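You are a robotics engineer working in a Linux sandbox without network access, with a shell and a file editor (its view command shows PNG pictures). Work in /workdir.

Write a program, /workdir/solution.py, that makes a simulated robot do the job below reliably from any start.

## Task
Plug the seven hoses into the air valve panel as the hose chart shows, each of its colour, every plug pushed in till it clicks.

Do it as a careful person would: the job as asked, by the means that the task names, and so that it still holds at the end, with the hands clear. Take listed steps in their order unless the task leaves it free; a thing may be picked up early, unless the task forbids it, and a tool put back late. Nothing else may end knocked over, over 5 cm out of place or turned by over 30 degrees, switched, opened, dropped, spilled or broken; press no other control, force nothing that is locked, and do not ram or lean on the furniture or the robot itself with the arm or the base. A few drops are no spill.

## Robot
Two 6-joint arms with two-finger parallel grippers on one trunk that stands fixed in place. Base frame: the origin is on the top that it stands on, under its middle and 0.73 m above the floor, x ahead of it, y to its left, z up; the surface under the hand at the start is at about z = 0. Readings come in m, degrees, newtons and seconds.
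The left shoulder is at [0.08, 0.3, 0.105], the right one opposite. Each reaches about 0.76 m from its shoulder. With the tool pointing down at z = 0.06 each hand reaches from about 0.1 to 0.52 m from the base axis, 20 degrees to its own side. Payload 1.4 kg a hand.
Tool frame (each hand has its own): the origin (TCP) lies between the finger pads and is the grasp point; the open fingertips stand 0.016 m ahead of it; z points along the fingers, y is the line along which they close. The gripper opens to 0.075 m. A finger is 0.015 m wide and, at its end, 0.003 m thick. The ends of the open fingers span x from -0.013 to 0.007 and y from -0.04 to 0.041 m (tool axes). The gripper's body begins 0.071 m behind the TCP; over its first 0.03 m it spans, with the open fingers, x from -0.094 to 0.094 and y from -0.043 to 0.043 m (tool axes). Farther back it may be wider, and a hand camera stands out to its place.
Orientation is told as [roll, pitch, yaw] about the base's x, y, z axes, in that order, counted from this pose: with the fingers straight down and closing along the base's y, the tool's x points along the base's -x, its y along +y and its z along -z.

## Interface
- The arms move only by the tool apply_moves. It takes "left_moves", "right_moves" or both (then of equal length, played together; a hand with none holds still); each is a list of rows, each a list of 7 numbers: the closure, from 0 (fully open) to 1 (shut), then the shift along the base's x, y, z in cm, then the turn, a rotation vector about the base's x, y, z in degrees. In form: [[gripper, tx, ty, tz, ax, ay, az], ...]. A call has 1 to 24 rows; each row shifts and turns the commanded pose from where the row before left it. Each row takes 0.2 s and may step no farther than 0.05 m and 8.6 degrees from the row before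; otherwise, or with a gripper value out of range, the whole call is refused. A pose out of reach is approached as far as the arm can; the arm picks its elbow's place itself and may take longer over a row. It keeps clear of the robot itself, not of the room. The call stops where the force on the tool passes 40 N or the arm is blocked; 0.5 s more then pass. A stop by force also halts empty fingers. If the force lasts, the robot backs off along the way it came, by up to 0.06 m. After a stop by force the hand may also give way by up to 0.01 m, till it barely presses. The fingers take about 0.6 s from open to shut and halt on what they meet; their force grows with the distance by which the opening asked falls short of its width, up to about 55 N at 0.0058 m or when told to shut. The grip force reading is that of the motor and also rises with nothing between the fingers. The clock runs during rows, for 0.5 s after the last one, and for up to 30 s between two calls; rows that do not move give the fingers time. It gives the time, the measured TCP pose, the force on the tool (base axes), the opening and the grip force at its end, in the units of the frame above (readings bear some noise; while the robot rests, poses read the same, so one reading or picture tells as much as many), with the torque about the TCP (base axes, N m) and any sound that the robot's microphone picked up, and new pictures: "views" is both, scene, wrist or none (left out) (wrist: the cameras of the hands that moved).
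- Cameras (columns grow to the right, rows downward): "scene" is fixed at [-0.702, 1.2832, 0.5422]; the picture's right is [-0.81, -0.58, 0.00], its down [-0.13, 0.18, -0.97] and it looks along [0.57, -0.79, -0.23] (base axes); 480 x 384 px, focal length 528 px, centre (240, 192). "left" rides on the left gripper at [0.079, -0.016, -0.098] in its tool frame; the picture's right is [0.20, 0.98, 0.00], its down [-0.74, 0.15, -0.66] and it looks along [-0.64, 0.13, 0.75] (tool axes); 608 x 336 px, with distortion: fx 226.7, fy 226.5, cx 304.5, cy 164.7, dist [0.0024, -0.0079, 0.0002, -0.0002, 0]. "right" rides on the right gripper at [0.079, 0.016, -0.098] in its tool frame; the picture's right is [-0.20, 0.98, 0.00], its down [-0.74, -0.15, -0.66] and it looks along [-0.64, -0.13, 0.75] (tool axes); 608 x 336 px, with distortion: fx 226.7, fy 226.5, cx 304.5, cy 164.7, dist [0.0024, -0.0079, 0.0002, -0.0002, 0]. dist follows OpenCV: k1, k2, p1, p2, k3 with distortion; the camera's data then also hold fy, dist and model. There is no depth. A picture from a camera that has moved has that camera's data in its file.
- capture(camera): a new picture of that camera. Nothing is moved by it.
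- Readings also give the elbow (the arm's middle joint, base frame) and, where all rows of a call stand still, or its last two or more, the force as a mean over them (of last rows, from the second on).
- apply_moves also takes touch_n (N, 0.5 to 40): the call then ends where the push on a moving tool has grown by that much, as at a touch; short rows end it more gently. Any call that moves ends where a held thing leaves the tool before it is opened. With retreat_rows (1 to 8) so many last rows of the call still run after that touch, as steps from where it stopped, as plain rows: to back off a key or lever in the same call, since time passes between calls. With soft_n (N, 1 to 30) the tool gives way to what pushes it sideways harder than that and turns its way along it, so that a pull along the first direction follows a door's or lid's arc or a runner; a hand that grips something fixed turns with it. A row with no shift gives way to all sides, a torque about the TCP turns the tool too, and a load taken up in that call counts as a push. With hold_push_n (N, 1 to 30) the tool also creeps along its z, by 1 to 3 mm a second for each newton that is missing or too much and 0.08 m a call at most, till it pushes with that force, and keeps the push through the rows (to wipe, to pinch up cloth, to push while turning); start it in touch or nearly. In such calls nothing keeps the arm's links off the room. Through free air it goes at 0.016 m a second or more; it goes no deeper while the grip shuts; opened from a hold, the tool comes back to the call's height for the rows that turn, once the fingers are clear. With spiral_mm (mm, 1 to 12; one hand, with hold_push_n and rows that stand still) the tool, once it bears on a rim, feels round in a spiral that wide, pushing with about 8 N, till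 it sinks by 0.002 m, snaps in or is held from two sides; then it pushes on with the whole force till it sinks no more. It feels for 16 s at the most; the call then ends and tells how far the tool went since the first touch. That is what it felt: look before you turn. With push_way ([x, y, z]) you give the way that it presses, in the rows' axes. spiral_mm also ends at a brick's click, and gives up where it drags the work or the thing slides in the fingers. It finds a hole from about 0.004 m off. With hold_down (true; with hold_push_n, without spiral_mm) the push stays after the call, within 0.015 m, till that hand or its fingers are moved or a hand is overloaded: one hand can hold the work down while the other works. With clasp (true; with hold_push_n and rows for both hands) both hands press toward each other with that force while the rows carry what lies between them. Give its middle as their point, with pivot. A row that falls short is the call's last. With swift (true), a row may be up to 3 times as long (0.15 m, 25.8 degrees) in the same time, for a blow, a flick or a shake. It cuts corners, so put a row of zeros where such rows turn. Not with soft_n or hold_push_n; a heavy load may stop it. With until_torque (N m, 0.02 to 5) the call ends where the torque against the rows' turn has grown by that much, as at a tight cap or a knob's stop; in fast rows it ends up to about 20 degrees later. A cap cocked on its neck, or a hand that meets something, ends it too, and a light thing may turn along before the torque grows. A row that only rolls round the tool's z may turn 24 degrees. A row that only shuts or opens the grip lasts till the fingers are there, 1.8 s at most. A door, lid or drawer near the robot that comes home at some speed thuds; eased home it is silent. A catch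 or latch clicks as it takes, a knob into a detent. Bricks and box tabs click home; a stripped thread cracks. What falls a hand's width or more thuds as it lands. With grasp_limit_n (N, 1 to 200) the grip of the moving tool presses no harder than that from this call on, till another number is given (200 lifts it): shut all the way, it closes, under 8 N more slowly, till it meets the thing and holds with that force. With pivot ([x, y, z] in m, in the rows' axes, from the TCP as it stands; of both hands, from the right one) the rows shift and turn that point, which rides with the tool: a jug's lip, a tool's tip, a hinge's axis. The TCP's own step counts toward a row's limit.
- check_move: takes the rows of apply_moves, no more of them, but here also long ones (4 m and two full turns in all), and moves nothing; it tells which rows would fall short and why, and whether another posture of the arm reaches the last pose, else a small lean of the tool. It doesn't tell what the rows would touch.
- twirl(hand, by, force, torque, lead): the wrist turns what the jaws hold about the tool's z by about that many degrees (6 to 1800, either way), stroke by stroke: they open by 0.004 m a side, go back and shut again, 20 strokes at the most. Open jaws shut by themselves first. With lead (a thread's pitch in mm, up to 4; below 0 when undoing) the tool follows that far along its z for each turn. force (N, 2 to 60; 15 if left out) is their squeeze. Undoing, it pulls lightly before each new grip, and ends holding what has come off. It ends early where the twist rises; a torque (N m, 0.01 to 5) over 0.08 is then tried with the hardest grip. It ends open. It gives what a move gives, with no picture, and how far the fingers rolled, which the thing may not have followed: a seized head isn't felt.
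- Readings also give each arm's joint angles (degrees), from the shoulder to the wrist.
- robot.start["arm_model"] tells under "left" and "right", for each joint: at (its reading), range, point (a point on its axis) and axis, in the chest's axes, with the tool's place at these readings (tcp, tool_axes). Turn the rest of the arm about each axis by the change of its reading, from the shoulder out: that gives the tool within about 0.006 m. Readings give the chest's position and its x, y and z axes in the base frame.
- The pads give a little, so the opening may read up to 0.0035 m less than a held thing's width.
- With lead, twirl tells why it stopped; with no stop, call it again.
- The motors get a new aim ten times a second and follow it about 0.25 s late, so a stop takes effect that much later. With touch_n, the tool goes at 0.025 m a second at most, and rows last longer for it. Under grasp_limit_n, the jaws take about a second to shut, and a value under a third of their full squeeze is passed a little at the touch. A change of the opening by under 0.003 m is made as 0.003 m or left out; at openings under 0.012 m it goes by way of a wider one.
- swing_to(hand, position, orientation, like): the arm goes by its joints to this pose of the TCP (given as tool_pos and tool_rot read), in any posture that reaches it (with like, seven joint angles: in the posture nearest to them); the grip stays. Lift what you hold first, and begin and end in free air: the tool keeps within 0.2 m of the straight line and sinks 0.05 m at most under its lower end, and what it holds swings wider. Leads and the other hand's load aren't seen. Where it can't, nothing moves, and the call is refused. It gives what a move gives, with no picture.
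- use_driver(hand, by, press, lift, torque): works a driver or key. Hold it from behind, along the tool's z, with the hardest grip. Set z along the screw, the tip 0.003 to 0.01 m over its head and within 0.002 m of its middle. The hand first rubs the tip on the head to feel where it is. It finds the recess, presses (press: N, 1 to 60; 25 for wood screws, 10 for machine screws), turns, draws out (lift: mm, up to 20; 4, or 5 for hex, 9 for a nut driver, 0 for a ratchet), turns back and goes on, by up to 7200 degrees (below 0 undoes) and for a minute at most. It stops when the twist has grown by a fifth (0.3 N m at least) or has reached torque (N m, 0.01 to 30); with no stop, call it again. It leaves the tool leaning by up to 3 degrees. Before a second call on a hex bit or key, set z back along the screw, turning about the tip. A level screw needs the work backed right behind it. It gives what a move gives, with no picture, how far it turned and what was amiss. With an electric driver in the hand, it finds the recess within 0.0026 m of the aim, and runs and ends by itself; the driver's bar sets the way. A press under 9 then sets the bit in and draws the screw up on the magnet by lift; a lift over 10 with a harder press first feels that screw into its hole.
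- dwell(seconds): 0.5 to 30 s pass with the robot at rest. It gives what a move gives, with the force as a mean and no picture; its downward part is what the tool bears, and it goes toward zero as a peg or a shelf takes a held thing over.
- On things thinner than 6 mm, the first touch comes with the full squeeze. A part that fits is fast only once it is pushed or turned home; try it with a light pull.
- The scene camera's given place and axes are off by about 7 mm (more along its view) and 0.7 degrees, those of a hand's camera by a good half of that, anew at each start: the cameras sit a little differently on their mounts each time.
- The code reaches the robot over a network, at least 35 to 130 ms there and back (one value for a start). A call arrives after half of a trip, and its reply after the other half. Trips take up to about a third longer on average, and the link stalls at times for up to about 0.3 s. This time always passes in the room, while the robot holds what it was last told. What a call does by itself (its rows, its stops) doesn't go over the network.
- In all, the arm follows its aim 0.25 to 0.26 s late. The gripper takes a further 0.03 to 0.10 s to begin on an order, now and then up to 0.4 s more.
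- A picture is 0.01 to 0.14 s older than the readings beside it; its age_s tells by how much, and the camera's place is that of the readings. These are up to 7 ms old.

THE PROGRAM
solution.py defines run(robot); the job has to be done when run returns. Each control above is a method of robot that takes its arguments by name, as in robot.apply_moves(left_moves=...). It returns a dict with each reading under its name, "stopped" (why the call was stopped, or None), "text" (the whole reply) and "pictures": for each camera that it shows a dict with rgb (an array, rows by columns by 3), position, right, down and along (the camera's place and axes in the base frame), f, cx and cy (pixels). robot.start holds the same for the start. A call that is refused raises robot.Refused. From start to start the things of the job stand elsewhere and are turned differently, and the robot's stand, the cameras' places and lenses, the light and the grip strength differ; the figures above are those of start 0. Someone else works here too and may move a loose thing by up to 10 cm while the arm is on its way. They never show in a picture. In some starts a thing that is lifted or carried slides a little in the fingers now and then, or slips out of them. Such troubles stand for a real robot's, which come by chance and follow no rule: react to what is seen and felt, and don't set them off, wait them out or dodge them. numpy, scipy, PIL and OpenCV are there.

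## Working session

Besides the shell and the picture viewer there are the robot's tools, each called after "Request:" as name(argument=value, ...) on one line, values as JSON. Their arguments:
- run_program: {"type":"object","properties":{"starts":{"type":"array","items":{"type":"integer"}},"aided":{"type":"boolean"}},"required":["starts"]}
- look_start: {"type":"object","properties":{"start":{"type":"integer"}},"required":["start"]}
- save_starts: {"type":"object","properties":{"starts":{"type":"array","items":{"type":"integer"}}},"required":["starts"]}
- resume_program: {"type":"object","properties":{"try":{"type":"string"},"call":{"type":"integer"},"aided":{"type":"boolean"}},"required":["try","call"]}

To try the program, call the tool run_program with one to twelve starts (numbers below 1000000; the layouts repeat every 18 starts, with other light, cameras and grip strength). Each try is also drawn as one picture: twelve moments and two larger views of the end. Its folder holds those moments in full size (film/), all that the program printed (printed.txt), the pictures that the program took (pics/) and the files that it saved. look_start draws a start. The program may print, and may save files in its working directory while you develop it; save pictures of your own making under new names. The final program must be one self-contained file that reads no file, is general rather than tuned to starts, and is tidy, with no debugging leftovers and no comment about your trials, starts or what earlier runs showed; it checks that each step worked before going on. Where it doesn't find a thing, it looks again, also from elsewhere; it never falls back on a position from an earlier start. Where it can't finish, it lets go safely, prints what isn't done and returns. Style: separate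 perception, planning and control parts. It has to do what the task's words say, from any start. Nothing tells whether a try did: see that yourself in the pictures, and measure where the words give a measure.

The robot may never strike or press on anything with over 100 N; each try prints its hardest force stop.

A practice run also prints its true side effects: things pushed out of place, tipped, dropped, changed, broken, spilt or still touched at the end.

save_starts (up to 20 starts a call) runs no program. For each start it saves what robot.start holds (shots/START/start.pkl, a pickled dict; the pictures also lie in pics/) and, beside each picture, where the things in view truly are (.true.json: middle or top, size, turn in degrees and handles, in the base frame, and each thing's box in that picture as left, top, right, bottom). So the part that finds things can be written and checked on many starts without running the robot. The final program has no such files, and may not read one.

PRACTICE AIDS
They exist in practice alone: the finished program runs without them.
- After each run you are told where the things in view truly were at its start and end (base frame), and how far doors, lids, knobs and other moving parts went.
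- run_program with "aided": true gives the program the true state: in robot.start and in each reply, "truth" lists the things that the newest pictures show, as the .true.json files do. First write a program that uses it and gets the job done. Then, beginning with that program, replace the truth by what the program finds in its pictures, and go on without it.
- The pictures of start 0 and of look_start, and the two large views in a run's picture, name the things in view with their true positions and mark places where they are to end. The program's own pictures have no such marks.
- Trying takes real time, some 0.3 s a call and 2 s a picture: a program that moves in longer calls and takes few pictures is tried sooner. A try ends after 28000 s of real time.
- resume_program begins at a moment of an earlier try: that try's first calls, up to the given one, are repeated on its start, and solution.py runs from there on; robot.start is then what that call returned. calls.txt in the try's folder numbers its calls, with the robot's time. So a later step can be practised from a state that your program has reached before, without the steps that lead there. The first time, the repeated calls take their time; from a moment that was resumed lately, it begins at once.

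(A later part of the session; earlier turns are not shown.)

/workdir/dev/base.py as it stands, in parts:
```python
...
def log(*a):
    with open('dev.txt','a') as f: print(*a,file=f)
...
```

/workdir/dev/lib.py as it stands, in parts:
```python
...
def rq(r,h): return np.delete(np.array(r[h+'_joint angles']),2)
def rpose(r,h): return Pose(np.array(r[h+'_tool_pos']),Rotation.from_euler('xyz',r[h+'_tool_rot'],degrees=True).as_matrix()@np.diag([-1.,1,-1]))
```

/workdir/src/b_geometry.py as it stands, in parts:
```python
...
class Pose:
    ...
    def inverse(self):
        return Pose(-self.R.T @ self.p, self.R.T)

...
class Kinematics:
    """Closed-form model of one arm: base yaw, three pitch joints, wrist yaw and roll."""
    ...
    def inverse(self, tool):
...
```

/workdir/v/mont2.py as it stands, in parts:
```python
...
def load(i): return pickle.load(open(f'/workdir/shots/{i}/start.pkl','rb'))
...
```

```bash
cd /workdir; cat src/c_track.py src/d_plug.py; cat dev/lib.py dev/base.py v/show.py
```

```text
# ======================================================================================
# Perception: edges, the gripper and the panel
# ======================================================================================

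def edge_normals(view, points, tangents, outward):
    """Picture positions of edge points and the unit normals that point outward there."""
    pixels = view.project(points)
    along = view.project(points + 1e-4 * tangents) - pixels
    normals = unit(np.stack([-along[:, 1], along[:, 0]], 1))
    side = ((view.project(points + 1e-4 * outward) - pixels) * normals).sum(1)
    return pixels, normals * np.where(side < 0, -1, 1)[:, None]


def find_edges(image, pixels, normals, reach):
    """Offset and strength of the steepest rise of the image along each normal."""
    steps = np.arange(-reach - 1, reach + 1.01, 0.5)
    along = np.stack([-normals[:, 1], normals[:, 0]], 1)
    line = pixels[:, None] + steps[:, None] * normals[:, None]
    profile = sum(map_coordinates(image, (line + k * along[:, None]).T[::-1], order=1, mode="nearest").T
                  for k in (-0.7, 0.0, 0.7)) / 3
    slope = profile[:, 2:] - profile[:, :-2]
    best = (slope[:, 1:-1] * (1 - 0.4 * (steps[2:-2] / reach) ** 2)).argmax(1) + 1
    before, peak, after = (slope[np.arange(len(slope)), best + k] for k in (-1, 0, 1))
    fraction = np.clip(0.5 * (before - after) / np.minimum(before - 2 * peak + after, -1e-6), -1, 1)
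    return steps[best + 1] + 0.5 * fraction, peak * (np.abs(fraction) < 1)


def best_shift(image, pixels, normals, reach, cap):
    """The shift of the whole outline that lays it on the most rising edges."""
    smooth = cv2.GaussianBlur(image, (0, 0), 1.2)
    gy, gx = np.gradient(smooth)
    grid = np.arange(-reach, reach + 1, 1 if reach < 10 else 2)
    shifts = np.stack(np.meshgrid(grid, grid), -1).reshape(-1, 2)
    spots = np.clip(np.rint(pixels).astype(int) + shifts[:, None], 0, np.array(image.shape[::-1]) - 1)
    x, y = spots[..., 0], spots[..., 1]
    rise = gx[y, x] * normals[:, 0] + gy[y, x] * normals[:, 1]
    return shifts[np.clip(rise, -cap, cap).sum(1).argmax()]


def robust_step(residual, x, prior_information, scale, noise):
    """A few Gauss-Newton steps on pixel residuals; also returns what the picture alone tells."""
    steps = np.eye(len(x)) * 1e-6
    errors = residual(x)
    jacobian = np.stack([(residual(x + step) - errors) / 1e-6 for step in steps], 1)
    change = np.zeros(len(x))
    for _ in range(6):
        weights = 1 / (1 + ((errors + jacobian @ change) / scale) ** 2) ** 2 / noise ** 2
        information = jacobian.T @ (weights[:, None] * jacobian)
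        change = -np.linalg.solve(information + prior_information,
                                  jacobian.T @ (weights * errors) + prior_information @ x)
    return x + change, information, errors + jacobian @ change


def fit_camera(view, image, outline, covariance, reaches, least_rise, shift_reach):
    """Moves the camera so that a known outline falls on the picture's edges.

    outline(view) gives points, tangents and the directions in which the image gets brighter.
    Returns the twist, its information, and which outline points found their edge.
    """
    prior, twist = np.linalg.inv(covariance), np.zeros(6)
    information, matched = np.zeros((6, 6)), np.zeros(0, bool)
    for reach in (None,) * (shift_reach > 3) + tuple(reaches):
        current = view.at(view.pose.moved(twist))
        points, tangents, outward = outline(current)
        if len(points) < 12:
            return twist, np.zeros((6, 6)), np.zeros(len(points), bool)
        pixels, normals = edge_normals(current, points, tangents, outward)
        if reach is None:
            found = np.ones(len(points), bool)
            targets = pixels + best_shift(image, pixels, normals, shift_reach, least_rise)
        else:
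            offsets, rise = find_edges(image, pixels, normals, reach)
            found, targets = rise > least_rise, pixels + offsets[:, None] * normals

        def residual(t):
            return ((view.at(view.pose.moved(t)).project(points) - targets) * normals).sum(1)[found]

        scale = 50.0 if reach is None else 0.35 * reach + 0.1
        twist, information, errors = robust_step(residual, twist, prior, scale, 20.0 if reach is None else 0.7)
        matched = found.copy()
        matched[found] = np.abs(errors) < 0.7
    return twist, information, matched


def finger_outline(side, opening):
    """Edge points of both fingers in the tool frame."""
    mirror = np.array([1, 1 if side == "left" else -1, 1])
    points, tangents, outward = [], [], []
    for sign, corners in zip((-1, 1), FINGER_OUTLINES):
        corners = corners + [0, sign * opening / 2, 0]
        inner = corners.mean(0)
        for k, (a, b) in enumerate(zip(corners, corners[1:])):
            count = {1: 3, 2: 1}.get(k, 10)
            for t in np.arange(1, count + 1) / (count + 1):
                points.append(a + t * (b - a))
                tangents.append(unit(b - a))
                outward.append(points[-1] - inner)
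    return np.array(points) * mirror, np.array(tangents) * mirror, np.array(outward) * mirror


def gripper_mask(view, side, opening, grow=3):
    """The pixels that the gripper covers; the view's pose is given in the tool frame."""
    mirror = np.array([1, 1 if side == "left" else -1, 1])
    roots = (np.array([(-10, -24, -100), (-60, 0, -70)]), np.array([(8, 23, -100), (8, -36, -80), (-3, -36, -66),
                                                                    (-60, 0, -66)]))
    shapes = [np.vstack([corners, root * MM]) + [0, sign * opening / 2, 0]
              for sign, corners, root in zip((-1, 1), FINGER_OUTLINES, roots)]
    shapes.append(np.array([(-25, -46, -66), (-25, 46, -66), (8, 46, -100), (8, -46, -100)]) * MM)
    mask = np.zeros(view.grey.shape, np.uint8)
    for shape in shapes:
        cv2.fillPoly(mask, [np.rint(view.project(shape * mirror)).astype(np.int32)], 1)
    return cv2.dilate(mask, np.ones((2 * grow + 1,) * 2, np.uint8)) > 0


def panel_outline(eye, filled=()):
    """Edge points of the panel that an eye at this place in the panel's frame can see."""
    points, tangents, outward = [], [], []
    for rectangle in (*BLOCKS, PLATE):
        is_plate = rectangle is PLATE
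        for k, level in enumerate(rectangle):
            axis, sign = k // 2, 2 * (k % 2) - 1
            if is_plate and (k == 0 or (eye[axis] - level) * sign > 0):
                continue
            start, end = rectangle[2 - 2 * axis:4 - 2 * axis]
            for t in np.arange(start + 0.005, end - 0.004, 0.009):
                point = np.array([level, level, PLATE_TOP if is_plate else BLOCK_TOP])
                point[1 - axis] = t
                points.append(point)
                tangents.append(np.eye(3)[1 - axis])
                outward.append(np.eye(3)[axis] * (sign if is_plate else -sign))
    radial = np.array([heading(a) for a in np.arange(12) * math.pi / 6])
    around = np.cross(UP, radial)
    for number, place in SOCKETS.items():
        if number not in filled:
            ring = np.r_[place, COLLAR_MID] + COLLAR_RING * radial
            normals = unit(np.cross(around, ring - eye))
            normals *= np.sign((normals * radial).sum(1))[:, None]
            points += list(ring + COLLAR_ROUND * normals)
            tangents += list(around)
            outward += list(normals)
    points = np.array(points)
    plugs = [(x - 0.008, x + 0.008, y - 0.008, y + 0.008, 0, 0.07) for x, y in (SOCKETS[n] for n in filled)]
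    seen = ~hidden_by(np.vstack([panel_boxes(0.0008), *plugs]), eye, points)
    return points[seen], np.array(tangents)[seen], np.array(outward)[seen]


def track_panel(view, covariance, filled=()):
    """Corrects a view, given in the panel's frame, by the panel's edges."""
    coloured = cv2.dilate((view.colours.max(0) > 0.5).astype(np.float32), np.ones((3, 3), np.uint8))

    def outline(current):
        points, tangents, outward = panel_outline(current.pose.p, filled)
        keep = current.shows(points) & (current.sample(coloured, points) < 0.3)
        return points[keep], tangents[keep], outward[keep]

    distance = max(np.linalg.norm(view.pose.p), 0.12)
    spread = math.sqrt(np.trace(covariance[:3, :3]) / distance ** 2 + np.trace(covariance[3:, 3:]))
    shift_reach = int(min(2 * spread * view.focal[0], 36))
    reaches = (8, 6, 4, 3, 2, 2) if shift_reach > 12 else (4, 3, 2, 2)
    return fit_camera(view, view.grey, outline, covariance, reaches, 7.0, shift_reach)


class Calibration:
    """Kalman filter for where the panel, the tools and the hand cameras truly are.

    Its state: the panel's x, y and yaw, and for each arm the joints' offsets, their sag under
    gravity, the camera's place on its mount and a rest that fades as the arm moves on.
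    """

    SPREADS = np.r_[[0.03] * 6, [0.002] * 6, [0.003] * 3, [0.006] * 3, [0.0004] * 3, [0.0018] * 6]
    OFFSET, SAG, MOUNT, DRIFT, SLACK = slice(0, 6), slice(6, 12), slice(12, 18), slice(18, 21), slice(21, 27)

    def __init__(self, kinematics, mounts):
        self.kinematics, self.mounts = kinematics, mounts
        self.state = np.zeros(3 + 2 * len(self.SPREADS))
        self.covariance = np.diag(np.r_[0.015, 0.015, 0.05, self.SPREADS, self.SPREADS] ** 2)
        self.last_q = {}

    def _span(self, side):
        first = 3 + SIDES.index(side) * len(self.SPREADS)
        return slice(first, first + len(self.SPREADS))

    @property
    def panel(self):
        return Pose(np.r_[self.state[:2], 0.0], turn(UP * self.state[2]))

    def mount(self, side):
        return self.mounts[side].moved(self.state[self._span(side)][self.MOUNT])

    def _joint_error(self, side, q):
        x = self.state[self._span(side)]
        return np.degrees(x[self.OFFSET] + x[self.SLACK] + x[self.SAG] * self.kinematics[side].gravity_torques(q))

    def tool(self, side, q):
        """The tool's true pose at these joint readings."""
        drift = self.state[self._span(side)][self.DRIFT]
        return self.kinematics[side].forward(q + self._joint_error(side, q)).shifted(drift)

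    def joints(self, side, tool):
        """The joint readings at which the tool truly has this pose, or None."""
        q = self.kinematics[side].inverse(tool.shifted(-self.state[self._span(side)][self.DRIFT]))
        return None if q is None else q - self._joint_error(side, q - self._joint_error(side, q))

    def camera(self, side, q):
        return self.tool(side, q) @ self.mount(side)

    def arm_moved(self, side, q):
        travel = np.abs(q - self.last_q.get(side, q)).max()
        self.last_q[side] = q
        rest = np.arange(self.DRIFT.start, self.SLACK.stop)
        index, keep = self._span(side).start + rest, math.exp(-travel / 30)
        self.state[index] *= keep
        self.covariance[index] *= keep
        self.covariance[:, index] *= keep
        self.covariance[index, index] += (1 - keep ** 2) * self.SPREADS[rest] ** 2

    def _update(self, jacobian, twist, information, floor):
        """Takes in a fitted twist; the fit had this filter's own spread as its prior."""
        spread = jacobian @ self.covariance @ jacobian.T
        evidence = (information + np.linalg.inv(spread)) @ twist
        soften = np.linalg.inv(np.eye(6) + information @ np.diag(np.repeat(floor, 3) ** 2))
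        information, evidence = soften @ information, soften @ evidence
        gain = self.covariance @ jacobian.T @ np.linalg.inv(np.eye(6) + information @ spread)
        self.state += gain @ evidence
        self.covariance -= gain @ information @ jacobian @ self.covariance
        self.covariance = (self.covariance + self.covariance.T) / 2

    def see_fingers(self, side, view, opening):
        """Learns the camera's place on its mount from the open fingers."""
        jacobian = np.zeros((6, len(self.state)))
        jacobian[:, self._span(side)][:, self.MOUNT] = np.eye(6)
        spread = jacobian @ self.covariance @ jacobian.T
        outline, mount = finger_outline(side, opening), self.mount(side)
        image = 250 * np.log(view.grey + 150)
        starts = [np.zeros(6)] + [s * np.sqrt(np.diag(spread)) * (np.arange(6) == k)
                                  for k in range(3) for s in (-1.5, 1.5)]
        fits = []
        for start in starts:
            twist, _, matched = fit_camera(view.at(mount.moved(start)), image, lambda _: outline, spread,
                                           (12, 8, 5, 3, 2), 6.0, 0)
            fits.append((matched.mean(), start + twist))
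            if matched.mean() > 0.85:
                break
        share, twist = max(fits, key=lambda fit: fit[0])
        if share < 0.6:
            return False
        _, information, _ = fit_camera(view.at(mount.moved(twist)), image, lambda _: outline, spread, (2,), 6.0, 0)
        self._update(jacobian, twist, information, (1e-4, 1e-3))
        return True

    def see_panel(self, side, q, view, filled):
        """Learns from the panel's edges in a hand camera's picture; returns how many matched."""
        panel, tool, camera = self.panel, self.tool(side, q), self.camera(side, q)
        _, at, axes = self.kinematics[side].chain(q)
        by_joint = np.vstack([np.cross(axes, camera.p - at).T, axes.T])
        jacobian = np.zeros((6, len(self.state)))
        jacobian[:2, :2] = -np.eye(2)
        jacobian[:, 2] = -np.r_[np.cross(UP, camera.p - panel.p), UP]
        jacobian[:, self._span(side)] = np.hstack([
            by_joint, by_joint * self.kinematics[side].gravity_torques(q), np.kron(np.eye(2), tool.R),
            np.eye(6)[:, :3], by_joint])
        jacobian = np.kron(np.eye(2), panel.R.T) @ jacobian
        spread = jacobian @ self.covariance @ jacobian.T
        twist, information, matched = track_panel(view.at(panel.inverse() @ camera), spread, filled)
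        if matched.sum() < 45 or matched.mean() < 0.45:
            return 0
        self._update(jacobian, twist, information, (1e-4, 4e-4))
        return int(matched.sum())


# ======================================================================================
# Perception: plugs and hoses
# ======================================================================================

def plug_pose(centre, axis):
    """A plug's frame: z from the hose towards the stem, x as far up as it can be."""
    z = unit(np.asarray(axis, float))
    y = unit(np.cross(z, UP if abs(z[2]) < 0.95 else [1.0, 0.0, 0.0]))
    return Pose(np.asarray(centre, float), np.column_stack([np.cross(y, z), y, z]))


def plug_outline(view, pose):
    """Points (in the plug's frame) on the outline of its coloured part, with tangents and normals."""
    ring = np.array([heading(a) for a in np.radians(np.arange(30, 390, 60))]) / math.cos(math.pi / 6)
    corners = np.vstack([ring * radius + UP * z for radius, z in BODY_RINGS])
    pixels = view.project(pose.apply(corners))
    hull = cv2.convexHull(pixels.astype(np.float32), returnPoints=False)[:, 0]
    points, tangents = [], []
    for a, b in zip(hull, np.roll(hull, -1)):
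        count = int(np.linalg.norm(corners[b] - corners[a]) / 0.0018 + 0.5)
        points += [corners[a] + (corners[b] - corners[a]) * (k + 0.5) / count for k in range(count)]
        tangents += [unit(corners[b] - corners[a])] * count
    points, tangents = np.array(points), np.array(tangents)
    eye = pose.local(view.pose.p)
    aside = unit(np.cross(UP, eye))
    front = points[:, 2] > 0
    clear = np.abs(points @ aside) > np.where(front, (STEM_RADIUS + 0.0006) * (eye[2] > -0.2 * np.linalg.norm(eye)),
                                              CONE_RADII[0] + 0.0006)
    points, tangents = points[clear], tangents[clear]
    outward = points.copy()
    if abs(unit(eye)[2]) < 0.6:
        for sign in (-1, 1):
            root, end = sign * aside * CONE_RADII[0] - UP * BODY_HALF, sign * aside * CONE_RADII[1] + UP * CONE_END
            cone = root + np.outer((0.5, 0.65, 0.8), end - root)
            points, tangents = np.vstack([points, cone]), np.vstack([tangents, [unit(end - root)] * 3])
            outward = np.vstack([outward, [sign * aside] * 3])
    return points, tangents, outward


def colour_midpoints(view, pixels, normals):
    """How far along each normal the colour is half way between those on both sides of an edge."""
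    steps = np.arange(-2, 2.01, 0.5)
    line = (pixels[:, None] + steps[:, None] * normals[:, None]).astype(np.float32)
    profile = cv2.remap(view.rgb, line[..., 0], line[..., 1], cv2.INTER_LINEAR,
                        borderMode=cv2.BORDER_REPLICATE).astype(float)
    across = profile[:, -1] - profile[:, 0]
    share = ((profile - profile[:, :1]) * across[:, None]).sum(2) / ((across ** 2).sum(1)[:, None] + 1)
    return np.clip(2.25 - 0.5 * np.clip(share, 0, 1).sum(1), -1, 1)


def fit_plug(views, colour, guess, spread, reaches=(4, 3, 2, 2), hides=None):
    """Fits the plug's outline to one or more views.

    spread is the guess's standard error in the plug's own frame (shift, then turn).
    Returns the pose, the share of its outline that met an edge, and the fit's covariance.
    """
    prior, twist = np.diag(1 / np.asarray(spread) ** 2), np.zeros(6)
    channel = COLOURS.index(colour)

    def pose_at(t):
        return guess @ Pose(t[:3], turn(t[3:]))

    for reach in reaches:
        pose, marks, count = pose_at(twist), [], 0
        for view in views:
            points, tangents, outward = plug_outline(view, pose)
            world = pose.apply(points)
            keep = view.shows(world) & (True if hides is None else ~hides(view, world))
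            if not keep.any():
                continue
            pixels, normals = edge_normals(view, world[keep], tangents[keep] @ pose.R.T, -outward[keep] @ pose.R.T)
            offsets, rise = find_edges(view.colours[channel], pixels, normals, reach)
            offsets += colour_midpoints(view, pixels + offsets[:, None] * normals, normals)
            found = rise > 0.1
            marks.append((view, points[keep][found], (pixels + offsets[:, None] * normals)[found], normals[found]))
            count += keep.sum()
        if sum(len(mark[1]) for mark in marks) < 8:
            return guess, 0.0, np.linalg.inv(prior)

        def residual(t):
            moved = pose_at(t)
            return np.concatenate([((view.project(moved.apply(points)) - targets) * normals).sum(1)
                                   for view, points, targets, normals in marks])

        twist, information, errors = robust_step(residual, twist, prior, 0.5 * reach + 0.2, 0.5)
    return pose_at(twist), float((np.abs(errors) < 0.7).sum() / max(count, 20)), np.linalg.inv(information + prior)
import pickle,glob,sys,time,json
exec(''.join(open(f).read() for f in sorted(glob.glob('/workdir/src/[a-f]_*.py'))))
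np.set_printoptions(suppress=True,precision=2,linewidth=170)
def rq(r,h): return np.delete(np.array(r[h+'_joint angles']),2)
def rpose(r,h): return Pose(np.array(r[h+'_tool_pos']),Rotation.from_euler('xyz',r[h+'_tool_rot'],degrees=True).as_matrix()@np.diag([-1.,1,-1]))
import numpy as np, pickle, time, os, math
from scipy.spatial.transform import Rotation as Rot
R0=np.diag([-1.,1,-1])
def rpy2R(rpy): return Rot.from_euler('xyz',rpy,degrees=True).as_matrix()@R0
def R2rpy(R): return Rot.from_matrix(R@R0).as_euler('xyz',degrees=True)
_f=[]
def log(*a):
    with open('dev.txt','a') as f: print(*a,file=f)
class Dev:
    def __init__(s,robot):
        s.r=robot; s.last=robot.start; s.log=[]; s.g={'left':0.,'right':0.}
        s.cmd={h:s.pose(h) for h in ('left','right')}
    def pose(s,h,r=None):
        r=r or s.last
        return np.array(r[h+'_tool_pos']),rpy2R(r[h+'_tool_rot'])
    def rec(s,tag,r):
        s.log.append((tag,r))
        if 'left_tool_pos' in r: s.last=r
    def rows(s,h,p,R,g=None,step=0.035,rs=7.,frm=None):
        p0,R0_=frm or s.cmd[h]
        g=s.g[h] if g is None else g
        d=np.array(p)-p0; rv=Rot.from_matrix(R@R0_.T).as_rotvec(degrees=True)
        n=max(1,int(np.ceil(max(np.linalg.norm(d)/step,np.linalg.norm(rv)/rs))))
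        return [[g,*(d*100/n),*(rv/n)] for _ in range(n)]
    def go(s,h,p,R,g=None,views=None,step=0.035,rs=7.,tag='',hold=1,meas=False,**kw):
        rows=s.rows(h,p,R,g,step,rs,s.pose(h) if meas else None)
        if g is not None: s.g[h]=g
        rows+= [[s.g[h],0,0,0,0,0,0]]*hold
        while rows:
            c,rows=rows[:24],rows[24:]
            a=dict(kw); a[h+'_moves']=[[float(x) for x in r] for r in c]
            if views and not rows: a['views']=views
            t=time.time(); r=s.r.apply_moves(**a); s.rec(tag,r)
            if r['stopped']: log('STOP',r['stopped']); break
        s.cmd[h]=(np.array(p,float),R)
        pm,Rm=s.pose(h)
        log(tag,h,'t',r['time_s'],'real %.1f'%(time.time()-t),'err',np.round((pm-p)*1000,1),np.round(Rot.from_matrix(Rm@R.T).as_rotvec(degrees=True),1),'F',r[h+'_contact_force'],'w',r[h+'_grip_width'],'q',r[h+'_joint angles'])
        return r
    def cap(s,c,tag=''):
        r=s.r.capture(camera=c); s.rec(tag,r); return r
    def save(s,name='log.pkl'):
        pickle.dump(s.log,open(name,'wb'))
import cv2,numpy as np,sys
# usage: show.py out ncols scale files...   (wrist pictures are turned upright)
out,nc,sc=sys.argv[1],int(sys.argv[2]),float(sys.argv[3])
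ims=[]
for f in sys.argv[4:]:
    crop=None
    if ':' in f: f,c=f.split(':'); crop=list(map(int,c.split(',')))
    im=cv2.imread(f)
    if crop: im=im[crop[1]:crop[3],crop[0]:crop[2]]
    if 'scene' not in f and ('left' in f or 'right' in f): im=im[::-1,::-1]
    im=cv2.resize(im,None,fx=sc,fy=sc,interpolation=cv2.INTER_CUBIC if sc>1 else cv2.INTER_AREA)
    cv2.putText(im,f.split('/')[-1][:-4],(3,12),0,0.45,(0,255,0),1)
    ims.append(im)
h=max(i.shape[0] for i in ims); w=max(i.shape[1] for i in ims)
ims=[np.pad(i,((0,h-i.shape[0]),(0,w-i.shape[1]),(0,0))) for i in ims]
while len(ims)%nc: ims.append(np.zeros_like(ims[0]))
cv2.imwrite(out,np.vstack([np.hstack(ims[k:k+nc]) for k in range(0,len(ims),nc)]))
```

View /workdir/start0/pics/000_scene.png

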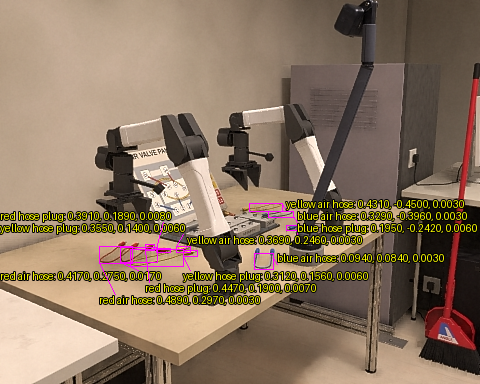

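```bash
cd /workdir; ls shots/2 shots/2/pics runs/004_start2 runs/004_start2/pics | head -80; cat dev/e2.py; python3 v/show.py v/t.png 2 1 shots/2/pics/*left.png shots/2/pics/*right.png
```

```text
runs/004_start2:
calls.txt
film
film.png
log.pkl
pics
printed.txt
solution.py

runs/004_start2/pics:
000_left.json
000_left.png
000_right.json
000_right.png
000_scene.json
000_scene.png
001_left.json
001_left.png
002_left.json
002_left.png
004_left.json
004_left.png
005_left.json
005_left.png
006_left.json
006_left.png
007_left.json
007_left.png
009_left.json
009_left.png
010_left.json
010_left.png
011_left.json
011_left.png
012_left.json
012_left.png
014_left.json
014_left.png
015_left.json
015_left.png
017_left.json
017_left.png
018_left.json
018_left.png
019_left.json
019_left.png
020_left.json
020_left.png
021_left.json
021_left.png
023_left.json
023_left.png
024_left.json
024_left.png
027_right.json
027_right.png
028_right.json
028_right.png
030_right.json
030_right.png
031_right.json
031_right.png
033_right.json
033_right.png
034_right.json
034_right.png
035_right.json
035_right.png
036_right.json
036_right.png
037_right.json
037_right.png
039_right.json
039_right.png
040_right.json
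040_right.png
041_right.json
041_right.png
043_right.json
043_right.png
CAM={'left':(np.array([0.079,-0.0168,-0.0977]),np.array([[0.202,0.979,0],[-0.738,0.152,-0.657],[-0.643,0.133,0.754]]).T),
     'right':(np.array([0.079,0.0168,-0.0977]),np.array([[-0.202,0.979,0],[-0.738,-0.152,-0.657],[-0.643,-0.133,0.754]]).T)}
def path_ok(k,a,b,m=4):
    rv=Rot.from_matrix(b[1]@a[1].T).as_rotvec()
    for t in np.linspace(0,1,15):
        if k.margin(k.ik(a[0]+t*(b[0]-a[0]),Rot.from_rotvec(t*rv).as_matrix()@a[1]))<m: return False
    return True
def run(robot):
    d=Dev(robot); rng=np.random.default_rng(1)
    C=np.array([0.35,0.02,0.03])
    for h in ('left','right'):
        k=Kin(h); home=d.cmd[h]; n=0
        for it in range(200000):
            p=np.array([rng.uniform(0.22,0.42),rng.uniform(-0.15,0.15),rng.uniform(0.085,0.2)])
            R=Rot.from_euler('yz',[rng.uniform(-45,15),rng.uniform(-80,80)],degrees=True).as_matrix()@R0
            if k.margin(k.ik(p,R))<6: continue
            c=p+R@CAM[h][0]; v=(R@CAM[h][1]).T@(C-c)
            if c[2]<0.1 or abs(v[0]/v[2])>0.35 or not -0.55<v[1]/v[2]<-0.25 or v[2]<0: continue
            if not path_ok(k,d.cmd[h],(p,R)): continue
            d.go(h,p,R,views='wrist',tag='v%d'%n,hold=2); n+=1
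            if n in (4,8):
                for j,dd in enumerate(([0.005,0,0],[-0.005,0,0],[0,0.005,0],[0,-0.005,0])):
                    p=p+np.array(dd); d.go(h,p,R,views='wrist',tag='s%d'%j,hold=2)
            if n==11: break
        d.go(h,home[0],home[1],tag='home')
    d.save()
```

```bash
cd /workdir; python3 v/show.py v/t.png 2 1 runs/004_start2/pics/000_left.png runs/004_start2/pics/000_right.png runs/004_start2/pics/004_left.png runs/004_start2/pics/030_right.png; for i in 0 2; do python3 - <<E
import json,glob
for f in sorted(glob.glob('shots/$i/pics/*true.json')):
    d=json.load(open(f)); print(f, str(d)[:600])
E
done
```

```text
shots/0/pics/000_left.true.json {'time_s': 0.0, 'things': [{'name': 'blue air hose', 'centre': [0.094, 0.084, 0.003], 'corners': [[0.104, 0.023, 0.006], [0.143, 0.045, 0.006], [0.089, 0.13, 0.002], [0.059, 0.112, 0.002]], 'top_z': 0.007}, {'name': 'blue hose plug', 'centre': [0.195, -0.242, 0.006], 'size': [0.013, 0.013, 0.046], 'yaw': 134.0, 'tilt': 90, 'foot_top_z': [0.0, 0.013]}, {'name': 'blue air hose', 'centre': [0.329, -0.396, 0.003], 'corners': [[0.339, -0.439, 0.002], [0.359, -0.341, 0.006], [0.314, -0.335, 0.006], [0.306, -0.435, 0.002]], 'top_z': 0.007}, {'name': 'blue hose plug', 'centre': [0.317, -0.315, 0.006],
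shots/0/pics/000_right.true.json {'time_s': 0.0, 'things': [{'name': 'blue air hose', 'centre': [0.094, 0.084, 0.003], 'corners': [[0.104, 0.023, 0.006], [0.143, 0.045, 0.006], [0.089, 0.13, 0.002], [0.059, 0.112, 0.002]], 'top_z': 0.007}, {'name': 'blue hose plug', 'centre': [0.195, -0.242, 0.006], 'size': [0.013, 0.013, 0.046], 'yaw': 134.0, 'tilt': 90, 'foot_top_z': [0.0, 0.013]}, {'name': 'blue air hose', 'centre': [0.329, -0.396, 0.003], 'corners': [[0.339, -0.439, 0.002], [0.359, -0.341, 0.006], [0.314, -0.335, 0.006], [0.306, -0.435, 0.002]], 'top_z': 0.007, 'box': [102, -17, 243, 50]}, {'name': 'blue hose plug', 'cent
shots/0/pics/000_scene.true.json {'time_s': 0.0, 'things': [{'name': 'blue air hose', 'centre': [0.094, 0.084, 0.003], 'corners': [[0.104, 0.023, 0.006], [0.143, 0.045, 0.006], [0.089, 0.13, 0.002], [0.059, 0.112, 0.002]], 'top_z': 0.007, 'box': [254, 253, 273, 269]}, {'name': 'blue hose plug', 'centre': [0.195, -0.242, 0.006], 'size': [0.013, 0.013, 0.046], 'yaw': 134.0, 'tilt': 90, 'foot_top_z': [0.0, 0.013], 'box': [286, 225, 297, 230]}, {'name': 'blue air hose', 'centre': [0.329, -0.396, 0.003], 'corners': [[0.339, -0.439, 0.002], [0.359, -0.341, 0.006], [0.314, -0.335, 0.006], [0.306, -0.435, 0.002]], 'top_z': 0.007, 'bo
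shots/2/pics/000_left.true.json {'time_s': 0.0, 'things': [{'name': 'blue air hose', 'centre': [0.168, 0.238, 0.003], 'corners': [[0.149, 0.179, 0.006], [0.193, 0.182, 0.006], [0.184, 0.282, 0.002], [0.149, 0.279, 0.002]], 'top_z': 0.007}, {'name': 'blue hose plug', 'centre': [0.15, 0.158, 0.006], 'size': [0.013, 0.013, 0.046], 'yaw': 160.0, 'tilt': 90, 'foot_top_z': [0.0, 0.013]}, {'name': 'blue hose plug', 'centre': [0.195, 0.161, 0.006], 'size': [0.013, 0.013, 0.046], 'yaw': 164.0, 'tilt': 90, 'foot_top_z': [0.0, 0.013]}, {'name': 'blue air hose', 'centre': [0.213, -0.31, 0.003], 'corners': [[0.22, -0.354, 0.002], [0.248,
shots/2/pics/000_right.true.json {'time_s': 0.0, 'things': [{'name': 'blue air hose', 'centre': [0.168, 0.238, 0.003], 'corners': [[0.149, 0.179, 0.006], [0.193, 0.182, 0.006], [0.184, 0.282, 0.002], [0.149, 0.279, 0.002]], 'top_z': 0.007}, {'name': 'blue hose plug', 'centre': [0.15, 0.158, 0.006], 'size': [0.013, 0.013, 0.046], 'yaw': 160.0, 'tilt': 90, 'foot_top_z': [0.0, 0.013]}, {'name': 'blue hose plug', 'centre': [0.195, 0.161, 0.006], 'size': [0.013, 0.013, 0.046], 'yaw': 164.0, 'tilt': 90, 'foot_top_z': [0.0, 0.013]}, {'name': 'blue air hose', 'centre': [0.213, -0.31, 0.003], 'corners': [[0.22, -0.354, 0.002], [0.248,
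shots/2/pics/000_scene.true.json {'time_s': 0.0, 'things': [{'name': 'blue air hose', 'centre': [0.168, 0.238, 0.003], 'corners': [[0.149, 0.179, 0.006], [0.193, 0.182, 0.006], [0.184, 0.282, 0.002], [0.149, 0.279, 0.002]], 'top_z': 0.007, 'box': [152, 188, 193, 214]}, {'name': 'blue hose plug', 'centre': [0.15, 0.158, 0.006], 'size': [0.013, 0.013, 0.046], 'yaw': 160.0, 'tilt': 90, 'foot_top_z': [0.0, 0.013], 'box': [187, 212, 204, 220]}, {'name': 'blue hose plug', 'centre': [0.195, 0.161, 0.006], 'size': [0.013, 0.013, 0.046], 'yaw': 164.0, 'tilt': 90, 'foot_top_z': [0.0, 0.013], 'box': [193, 196, 210, 204]}, {'name': 'blue
```

View /workdir/v/t.png

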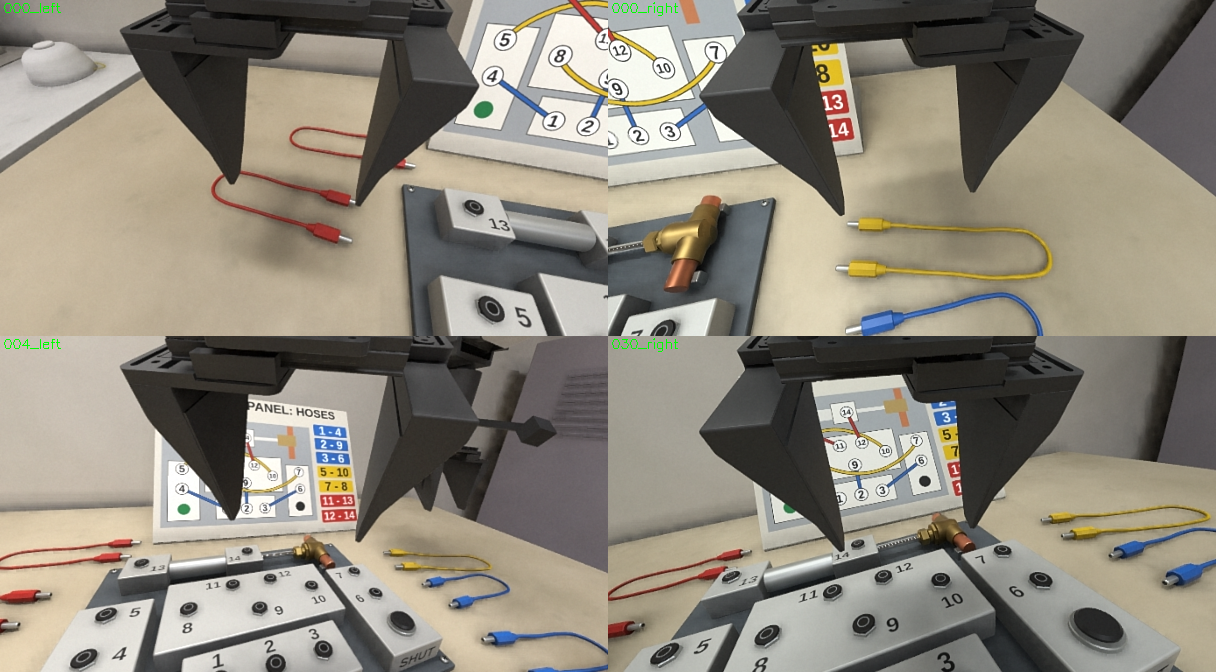

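```bash
cd /workdir; cat > /tmp/t.py <<'E'
exec(open('/workdir/dev/lib.py').read())
st=pickle.load(open('shots/2/start.pkl','rb'))
print(st.keys())
L=pickle.load(open('runs/004_start2/log.pkl','rb'))
for h in SIDES:
    k=Kinematics(h,st['arm_model'][h],st['chest position'])
    print(h,k.base,k.low,k.high)
    E=np.array([k.inverse(rpose(r,h))-rq(r,h) for t,r in L if h in r['pictures']])
    print(E.mean(0).round(3),E.std(0).round(3))
r=L[3][1]; print({k:v for k,v in r['pictures']['left'].items() if k!='rgb'}); print(r['text'])
E
python3 /tmp/t.py; cat runs/004_start2/calls.txt | head -5
```

```text
dict_keys(['stopped', 'text', 'time_s', 'left_tool_pos', 'left_tool_rot', 'left_contact_force', 'left_moment', 'left_grip_width', 'left_grasp_force', 'left_joint angles', 'left_elbow', 'right_tool_pos', 'right_tool_rot', 'right_contact_force', 'right_moment', 'right_grip_width', 'right_grasp_force', 'right_joint angles', 'right_elbow', 'chest position', 'chest axes', 'pictures', 'arm_model'])
left [0.06 0.3  0.1 ] [-148.  -88.    2.  -88.    2. -118.] [173. 118. 175.  88. 178. 118.]
[-0.    0.05 -0.07  0.03  0.02 -0.01] [0.04 0.04 0.05 0.05 0.04 0.04]
right [ 0.06 -0.3   0.1 ] [-148.  -88.    2.  -88.    2. -118.] [173. 118. 175.  88. 178. 118.]
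[-0.02  0.02 -0.05  0.01  0.01 -0.02] [0.03 0.04 0.07 0.06 0.04 0.04]
{'position': array([0.19, 0.02, 0.17]), 'right': array([-0.28,  0.95, -0.12]), 'down': array([0.38, 0.22, 0.9 ]), 'along': array([ 0.88,  0.21, -0.42]), 'f': 226.7, 'cx': 304.5, 'cy': 164.7, 'fy': 226.5, 'dist': array([ 0.  , -0.01,  0.  , -0.  ,  0.  ]), 'model': 'radial', 'age_s': 0.048}
time_s: 9.3
left_tool_pos: [0.2976, 0.0447, 0.1168]
left_tool_rot: [-2.1, -24.7, 6.6]
left_contact_force: [-0.3, -0.8, 0.9]
left_mean force: [-0.19, -0.38, 1.12]
left_moment: [-0.02, 0.01, -0.02]
left_grip_width: 0.075
left_grasp_force: 0.0
left_joint angles: [50.5, 7.6, 0.0, 98.3, 58.3, 109.3, 54.0]
left_elbow: [0.0951, 0.2581, 0.3671]
right_tool_pos: [0.3976, -0.2937, 0.1244]
right_tool_rot: [0.6, 0.7, -0.2]
right_contact_force: [-0.2, 0.4, -0.6]
right_mean force: [-0.04, 0.35, -0.08]
right_moment: [-0.02, 0.02, 0.0]
right_grip_width: 0.075
right_grasp_force: 0.0
right_joint angles: [0.6, 25.4, 0.0, 73.6, 81.7, 89.4, 0.9]
right_elbow: [0.1931, -0.299, 0.344]
left joints allow a turn about the tool's z of: [180.0, -60.0]
chest position: [-0.0001, 0.0, 0.1049]
chest axes: [[1.0, 0.0, 0.0], [0.0, 1.0, 0.0], [0.0, 0.0, 1.0]]
1 3.2 s apply_moves
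2 5.6 s apply_moves
3 7.2 s apply_moves
4 9.3 s apply_moves
5 10.5 s apply_moves
```

```bash
cd /workdir; python3 - <<'E'
import json,glob
for i in (2,):
  seen={}
  for f in sorted(glob.glob(f'shots/{i}/pics/*true.json')):
    for t in json.load(open(f))['things']:
        seen[(t['name'],tuple(t['centre']))]=t
  for k in sorted(seen): print(k, seen[k].get('corners',''))
E
cat runs/005_start2/calls.txt | head -20; cat dev/e3.py | head -30
```

```text
('blue air hose', (0.168, 0.238, 0.003)) [[0.149, 0.179, 0.006], [0.193, 0.182, 0.006], [0.184, 0.282, 0.002], [0.149, 0.279, 0.002]]
('blue air hose', (0.213, -0.31, 0.003)) [[0.22, -0.354, 0.002], [0.248, -0.259, 0.006], [0.204, -0.249, 0.006], [0.187, -0.348, 0.002]]
('blue air hose', (0.33, -0.332, 0.003)) [[0.312, -0.374, 0.002], [0.345, -0.374, 0.002], [0.353, -0.275, 0.006], [0.308, -0.274, 0.006]]
('blue hose plug', (0.15, 0.158, 0.006)) 
('blue hose plug', (0.195, 0.161, 0.006)) 
('blue hose plug', (0.209, -0.228, 0.006)) 
('blue hose plug', (0.253, -0.239, 0.006)) 
('blue hose plug', (0.309, -0.253, 0.006)) 
('blue hose plug', (0.354, -0.254, 0.006)) 
('red air hose', (0.456, 0.354, 0.003)) [[0.469, 0.284, 0.006], [0.477, 0.404, 0.002], [0.444, 0.406, 0.002], [0.424, 0.289, 0.006]]
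('yellow air hose', (0.277, 0.346, 0.003)) [[0.276, 0.26, 0.006], [0.319, 0.271, 0.006], [0.275, 0.416, 0.002], [0.243, 0.405, 0.002]]
('yellow air hose', (0.393, -0.353, 0.003)) [[0.39, -0.423, 0.002], [0.437, -0.279, 0.006], [0.393, -0.267, 0.006], [0.361, -0.415, 0.002]]
('yellow hose plug', (0.281, 0.24, 0.006)) 
('yellow hose plug', (0.324, 0.251, 0.006)) 
('yellow hose plug', (0.399, -0.247, 0.006)) 
('yellow hose plug', (0.442, -0.259, 0.006)) 
1 2.6 s apply_moves
2 4.4 s apply_moves
3 6.2 s apply_moves
4 7.9 s apply_moves
5 9.7 s apply_moves
6 12.3 s apply_moves
7 14.1 s apply_moves
8 15.9 s apply_moves
9 17.9 s apply_moves
10 19.6 s apply_moves
11 20.8 s apply_moves
12 23.7 s apply_moves
13 24.7 s apply_moves
14 28.3 s apply_moves
15 31.0 s apply_moves
16 32.0 s apply_moves
17 33.2 s apply_moves
18 35.8 s apply_moves
19 36.8 s apply_moves
20 37.8 s apply_moves
def lean(h_deg,tilt):
    "fingers point towards heading h, tilted from straight down; camera on the low side"
    return Rot.from_euler('yz',[-tilt,h_deg],degrees=True).as_matrix()@R0
def run(robot):
    d=Dev(robot)
    for h,s in (('left',1),('right',-1)):
        d.go(h,[0.28,s*0.56,0.1],lean(s*50,0),tag='o0',views='wrist')
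        for g in (0.3,0.6,0.83,1.0):
            d.go(h,*d.cmd[h],g=g,hold=4,tag='o',views='wrist')
    h='left'
    for t in (0,-30,-40,-45,-50,-55,30,40,50,55):
        # negative: body on the low side (camera high), leaning sideways
        R=lean(50,0) if t==0 else (lean(-40,t) if t<0 else lean(50,t))
        if t==30: d.go(h,[0.28,0.56,0.1],lean(0,0),tag='mid')
        p=np.array([0.28,0.56,0.05])
        log('margin',t,Kin(h).ik(p,R))
        d.go(h,p,R,g=0.6,tag='above')
        r=d.go(h,p-[0,0,0.06],R,tag='touch%d'%t,touch_n=4,step=0.005,hold=0,views='wrist')
        log(r['left_tool_pos'],r['left_tool_rot'],r['left_moment'],r['stopped'])
        if t==0: log(r['text'])
        d.go(h,p,R,tag='up',meas=True)
    d.go(h,[0.35,0.3,0.14],lean(0,0),tag='mid')
    d.go(h,[0.3,0.06,0.12],lean(0,0),g=0.6,tag='show')
    d.go('right',[0.35,-0.2,0.14],lean(0,0))
    d.go('right',[0.33,-0.07,0.14],lean(90,55),views='wrist',tag='side')
    d.save()
```

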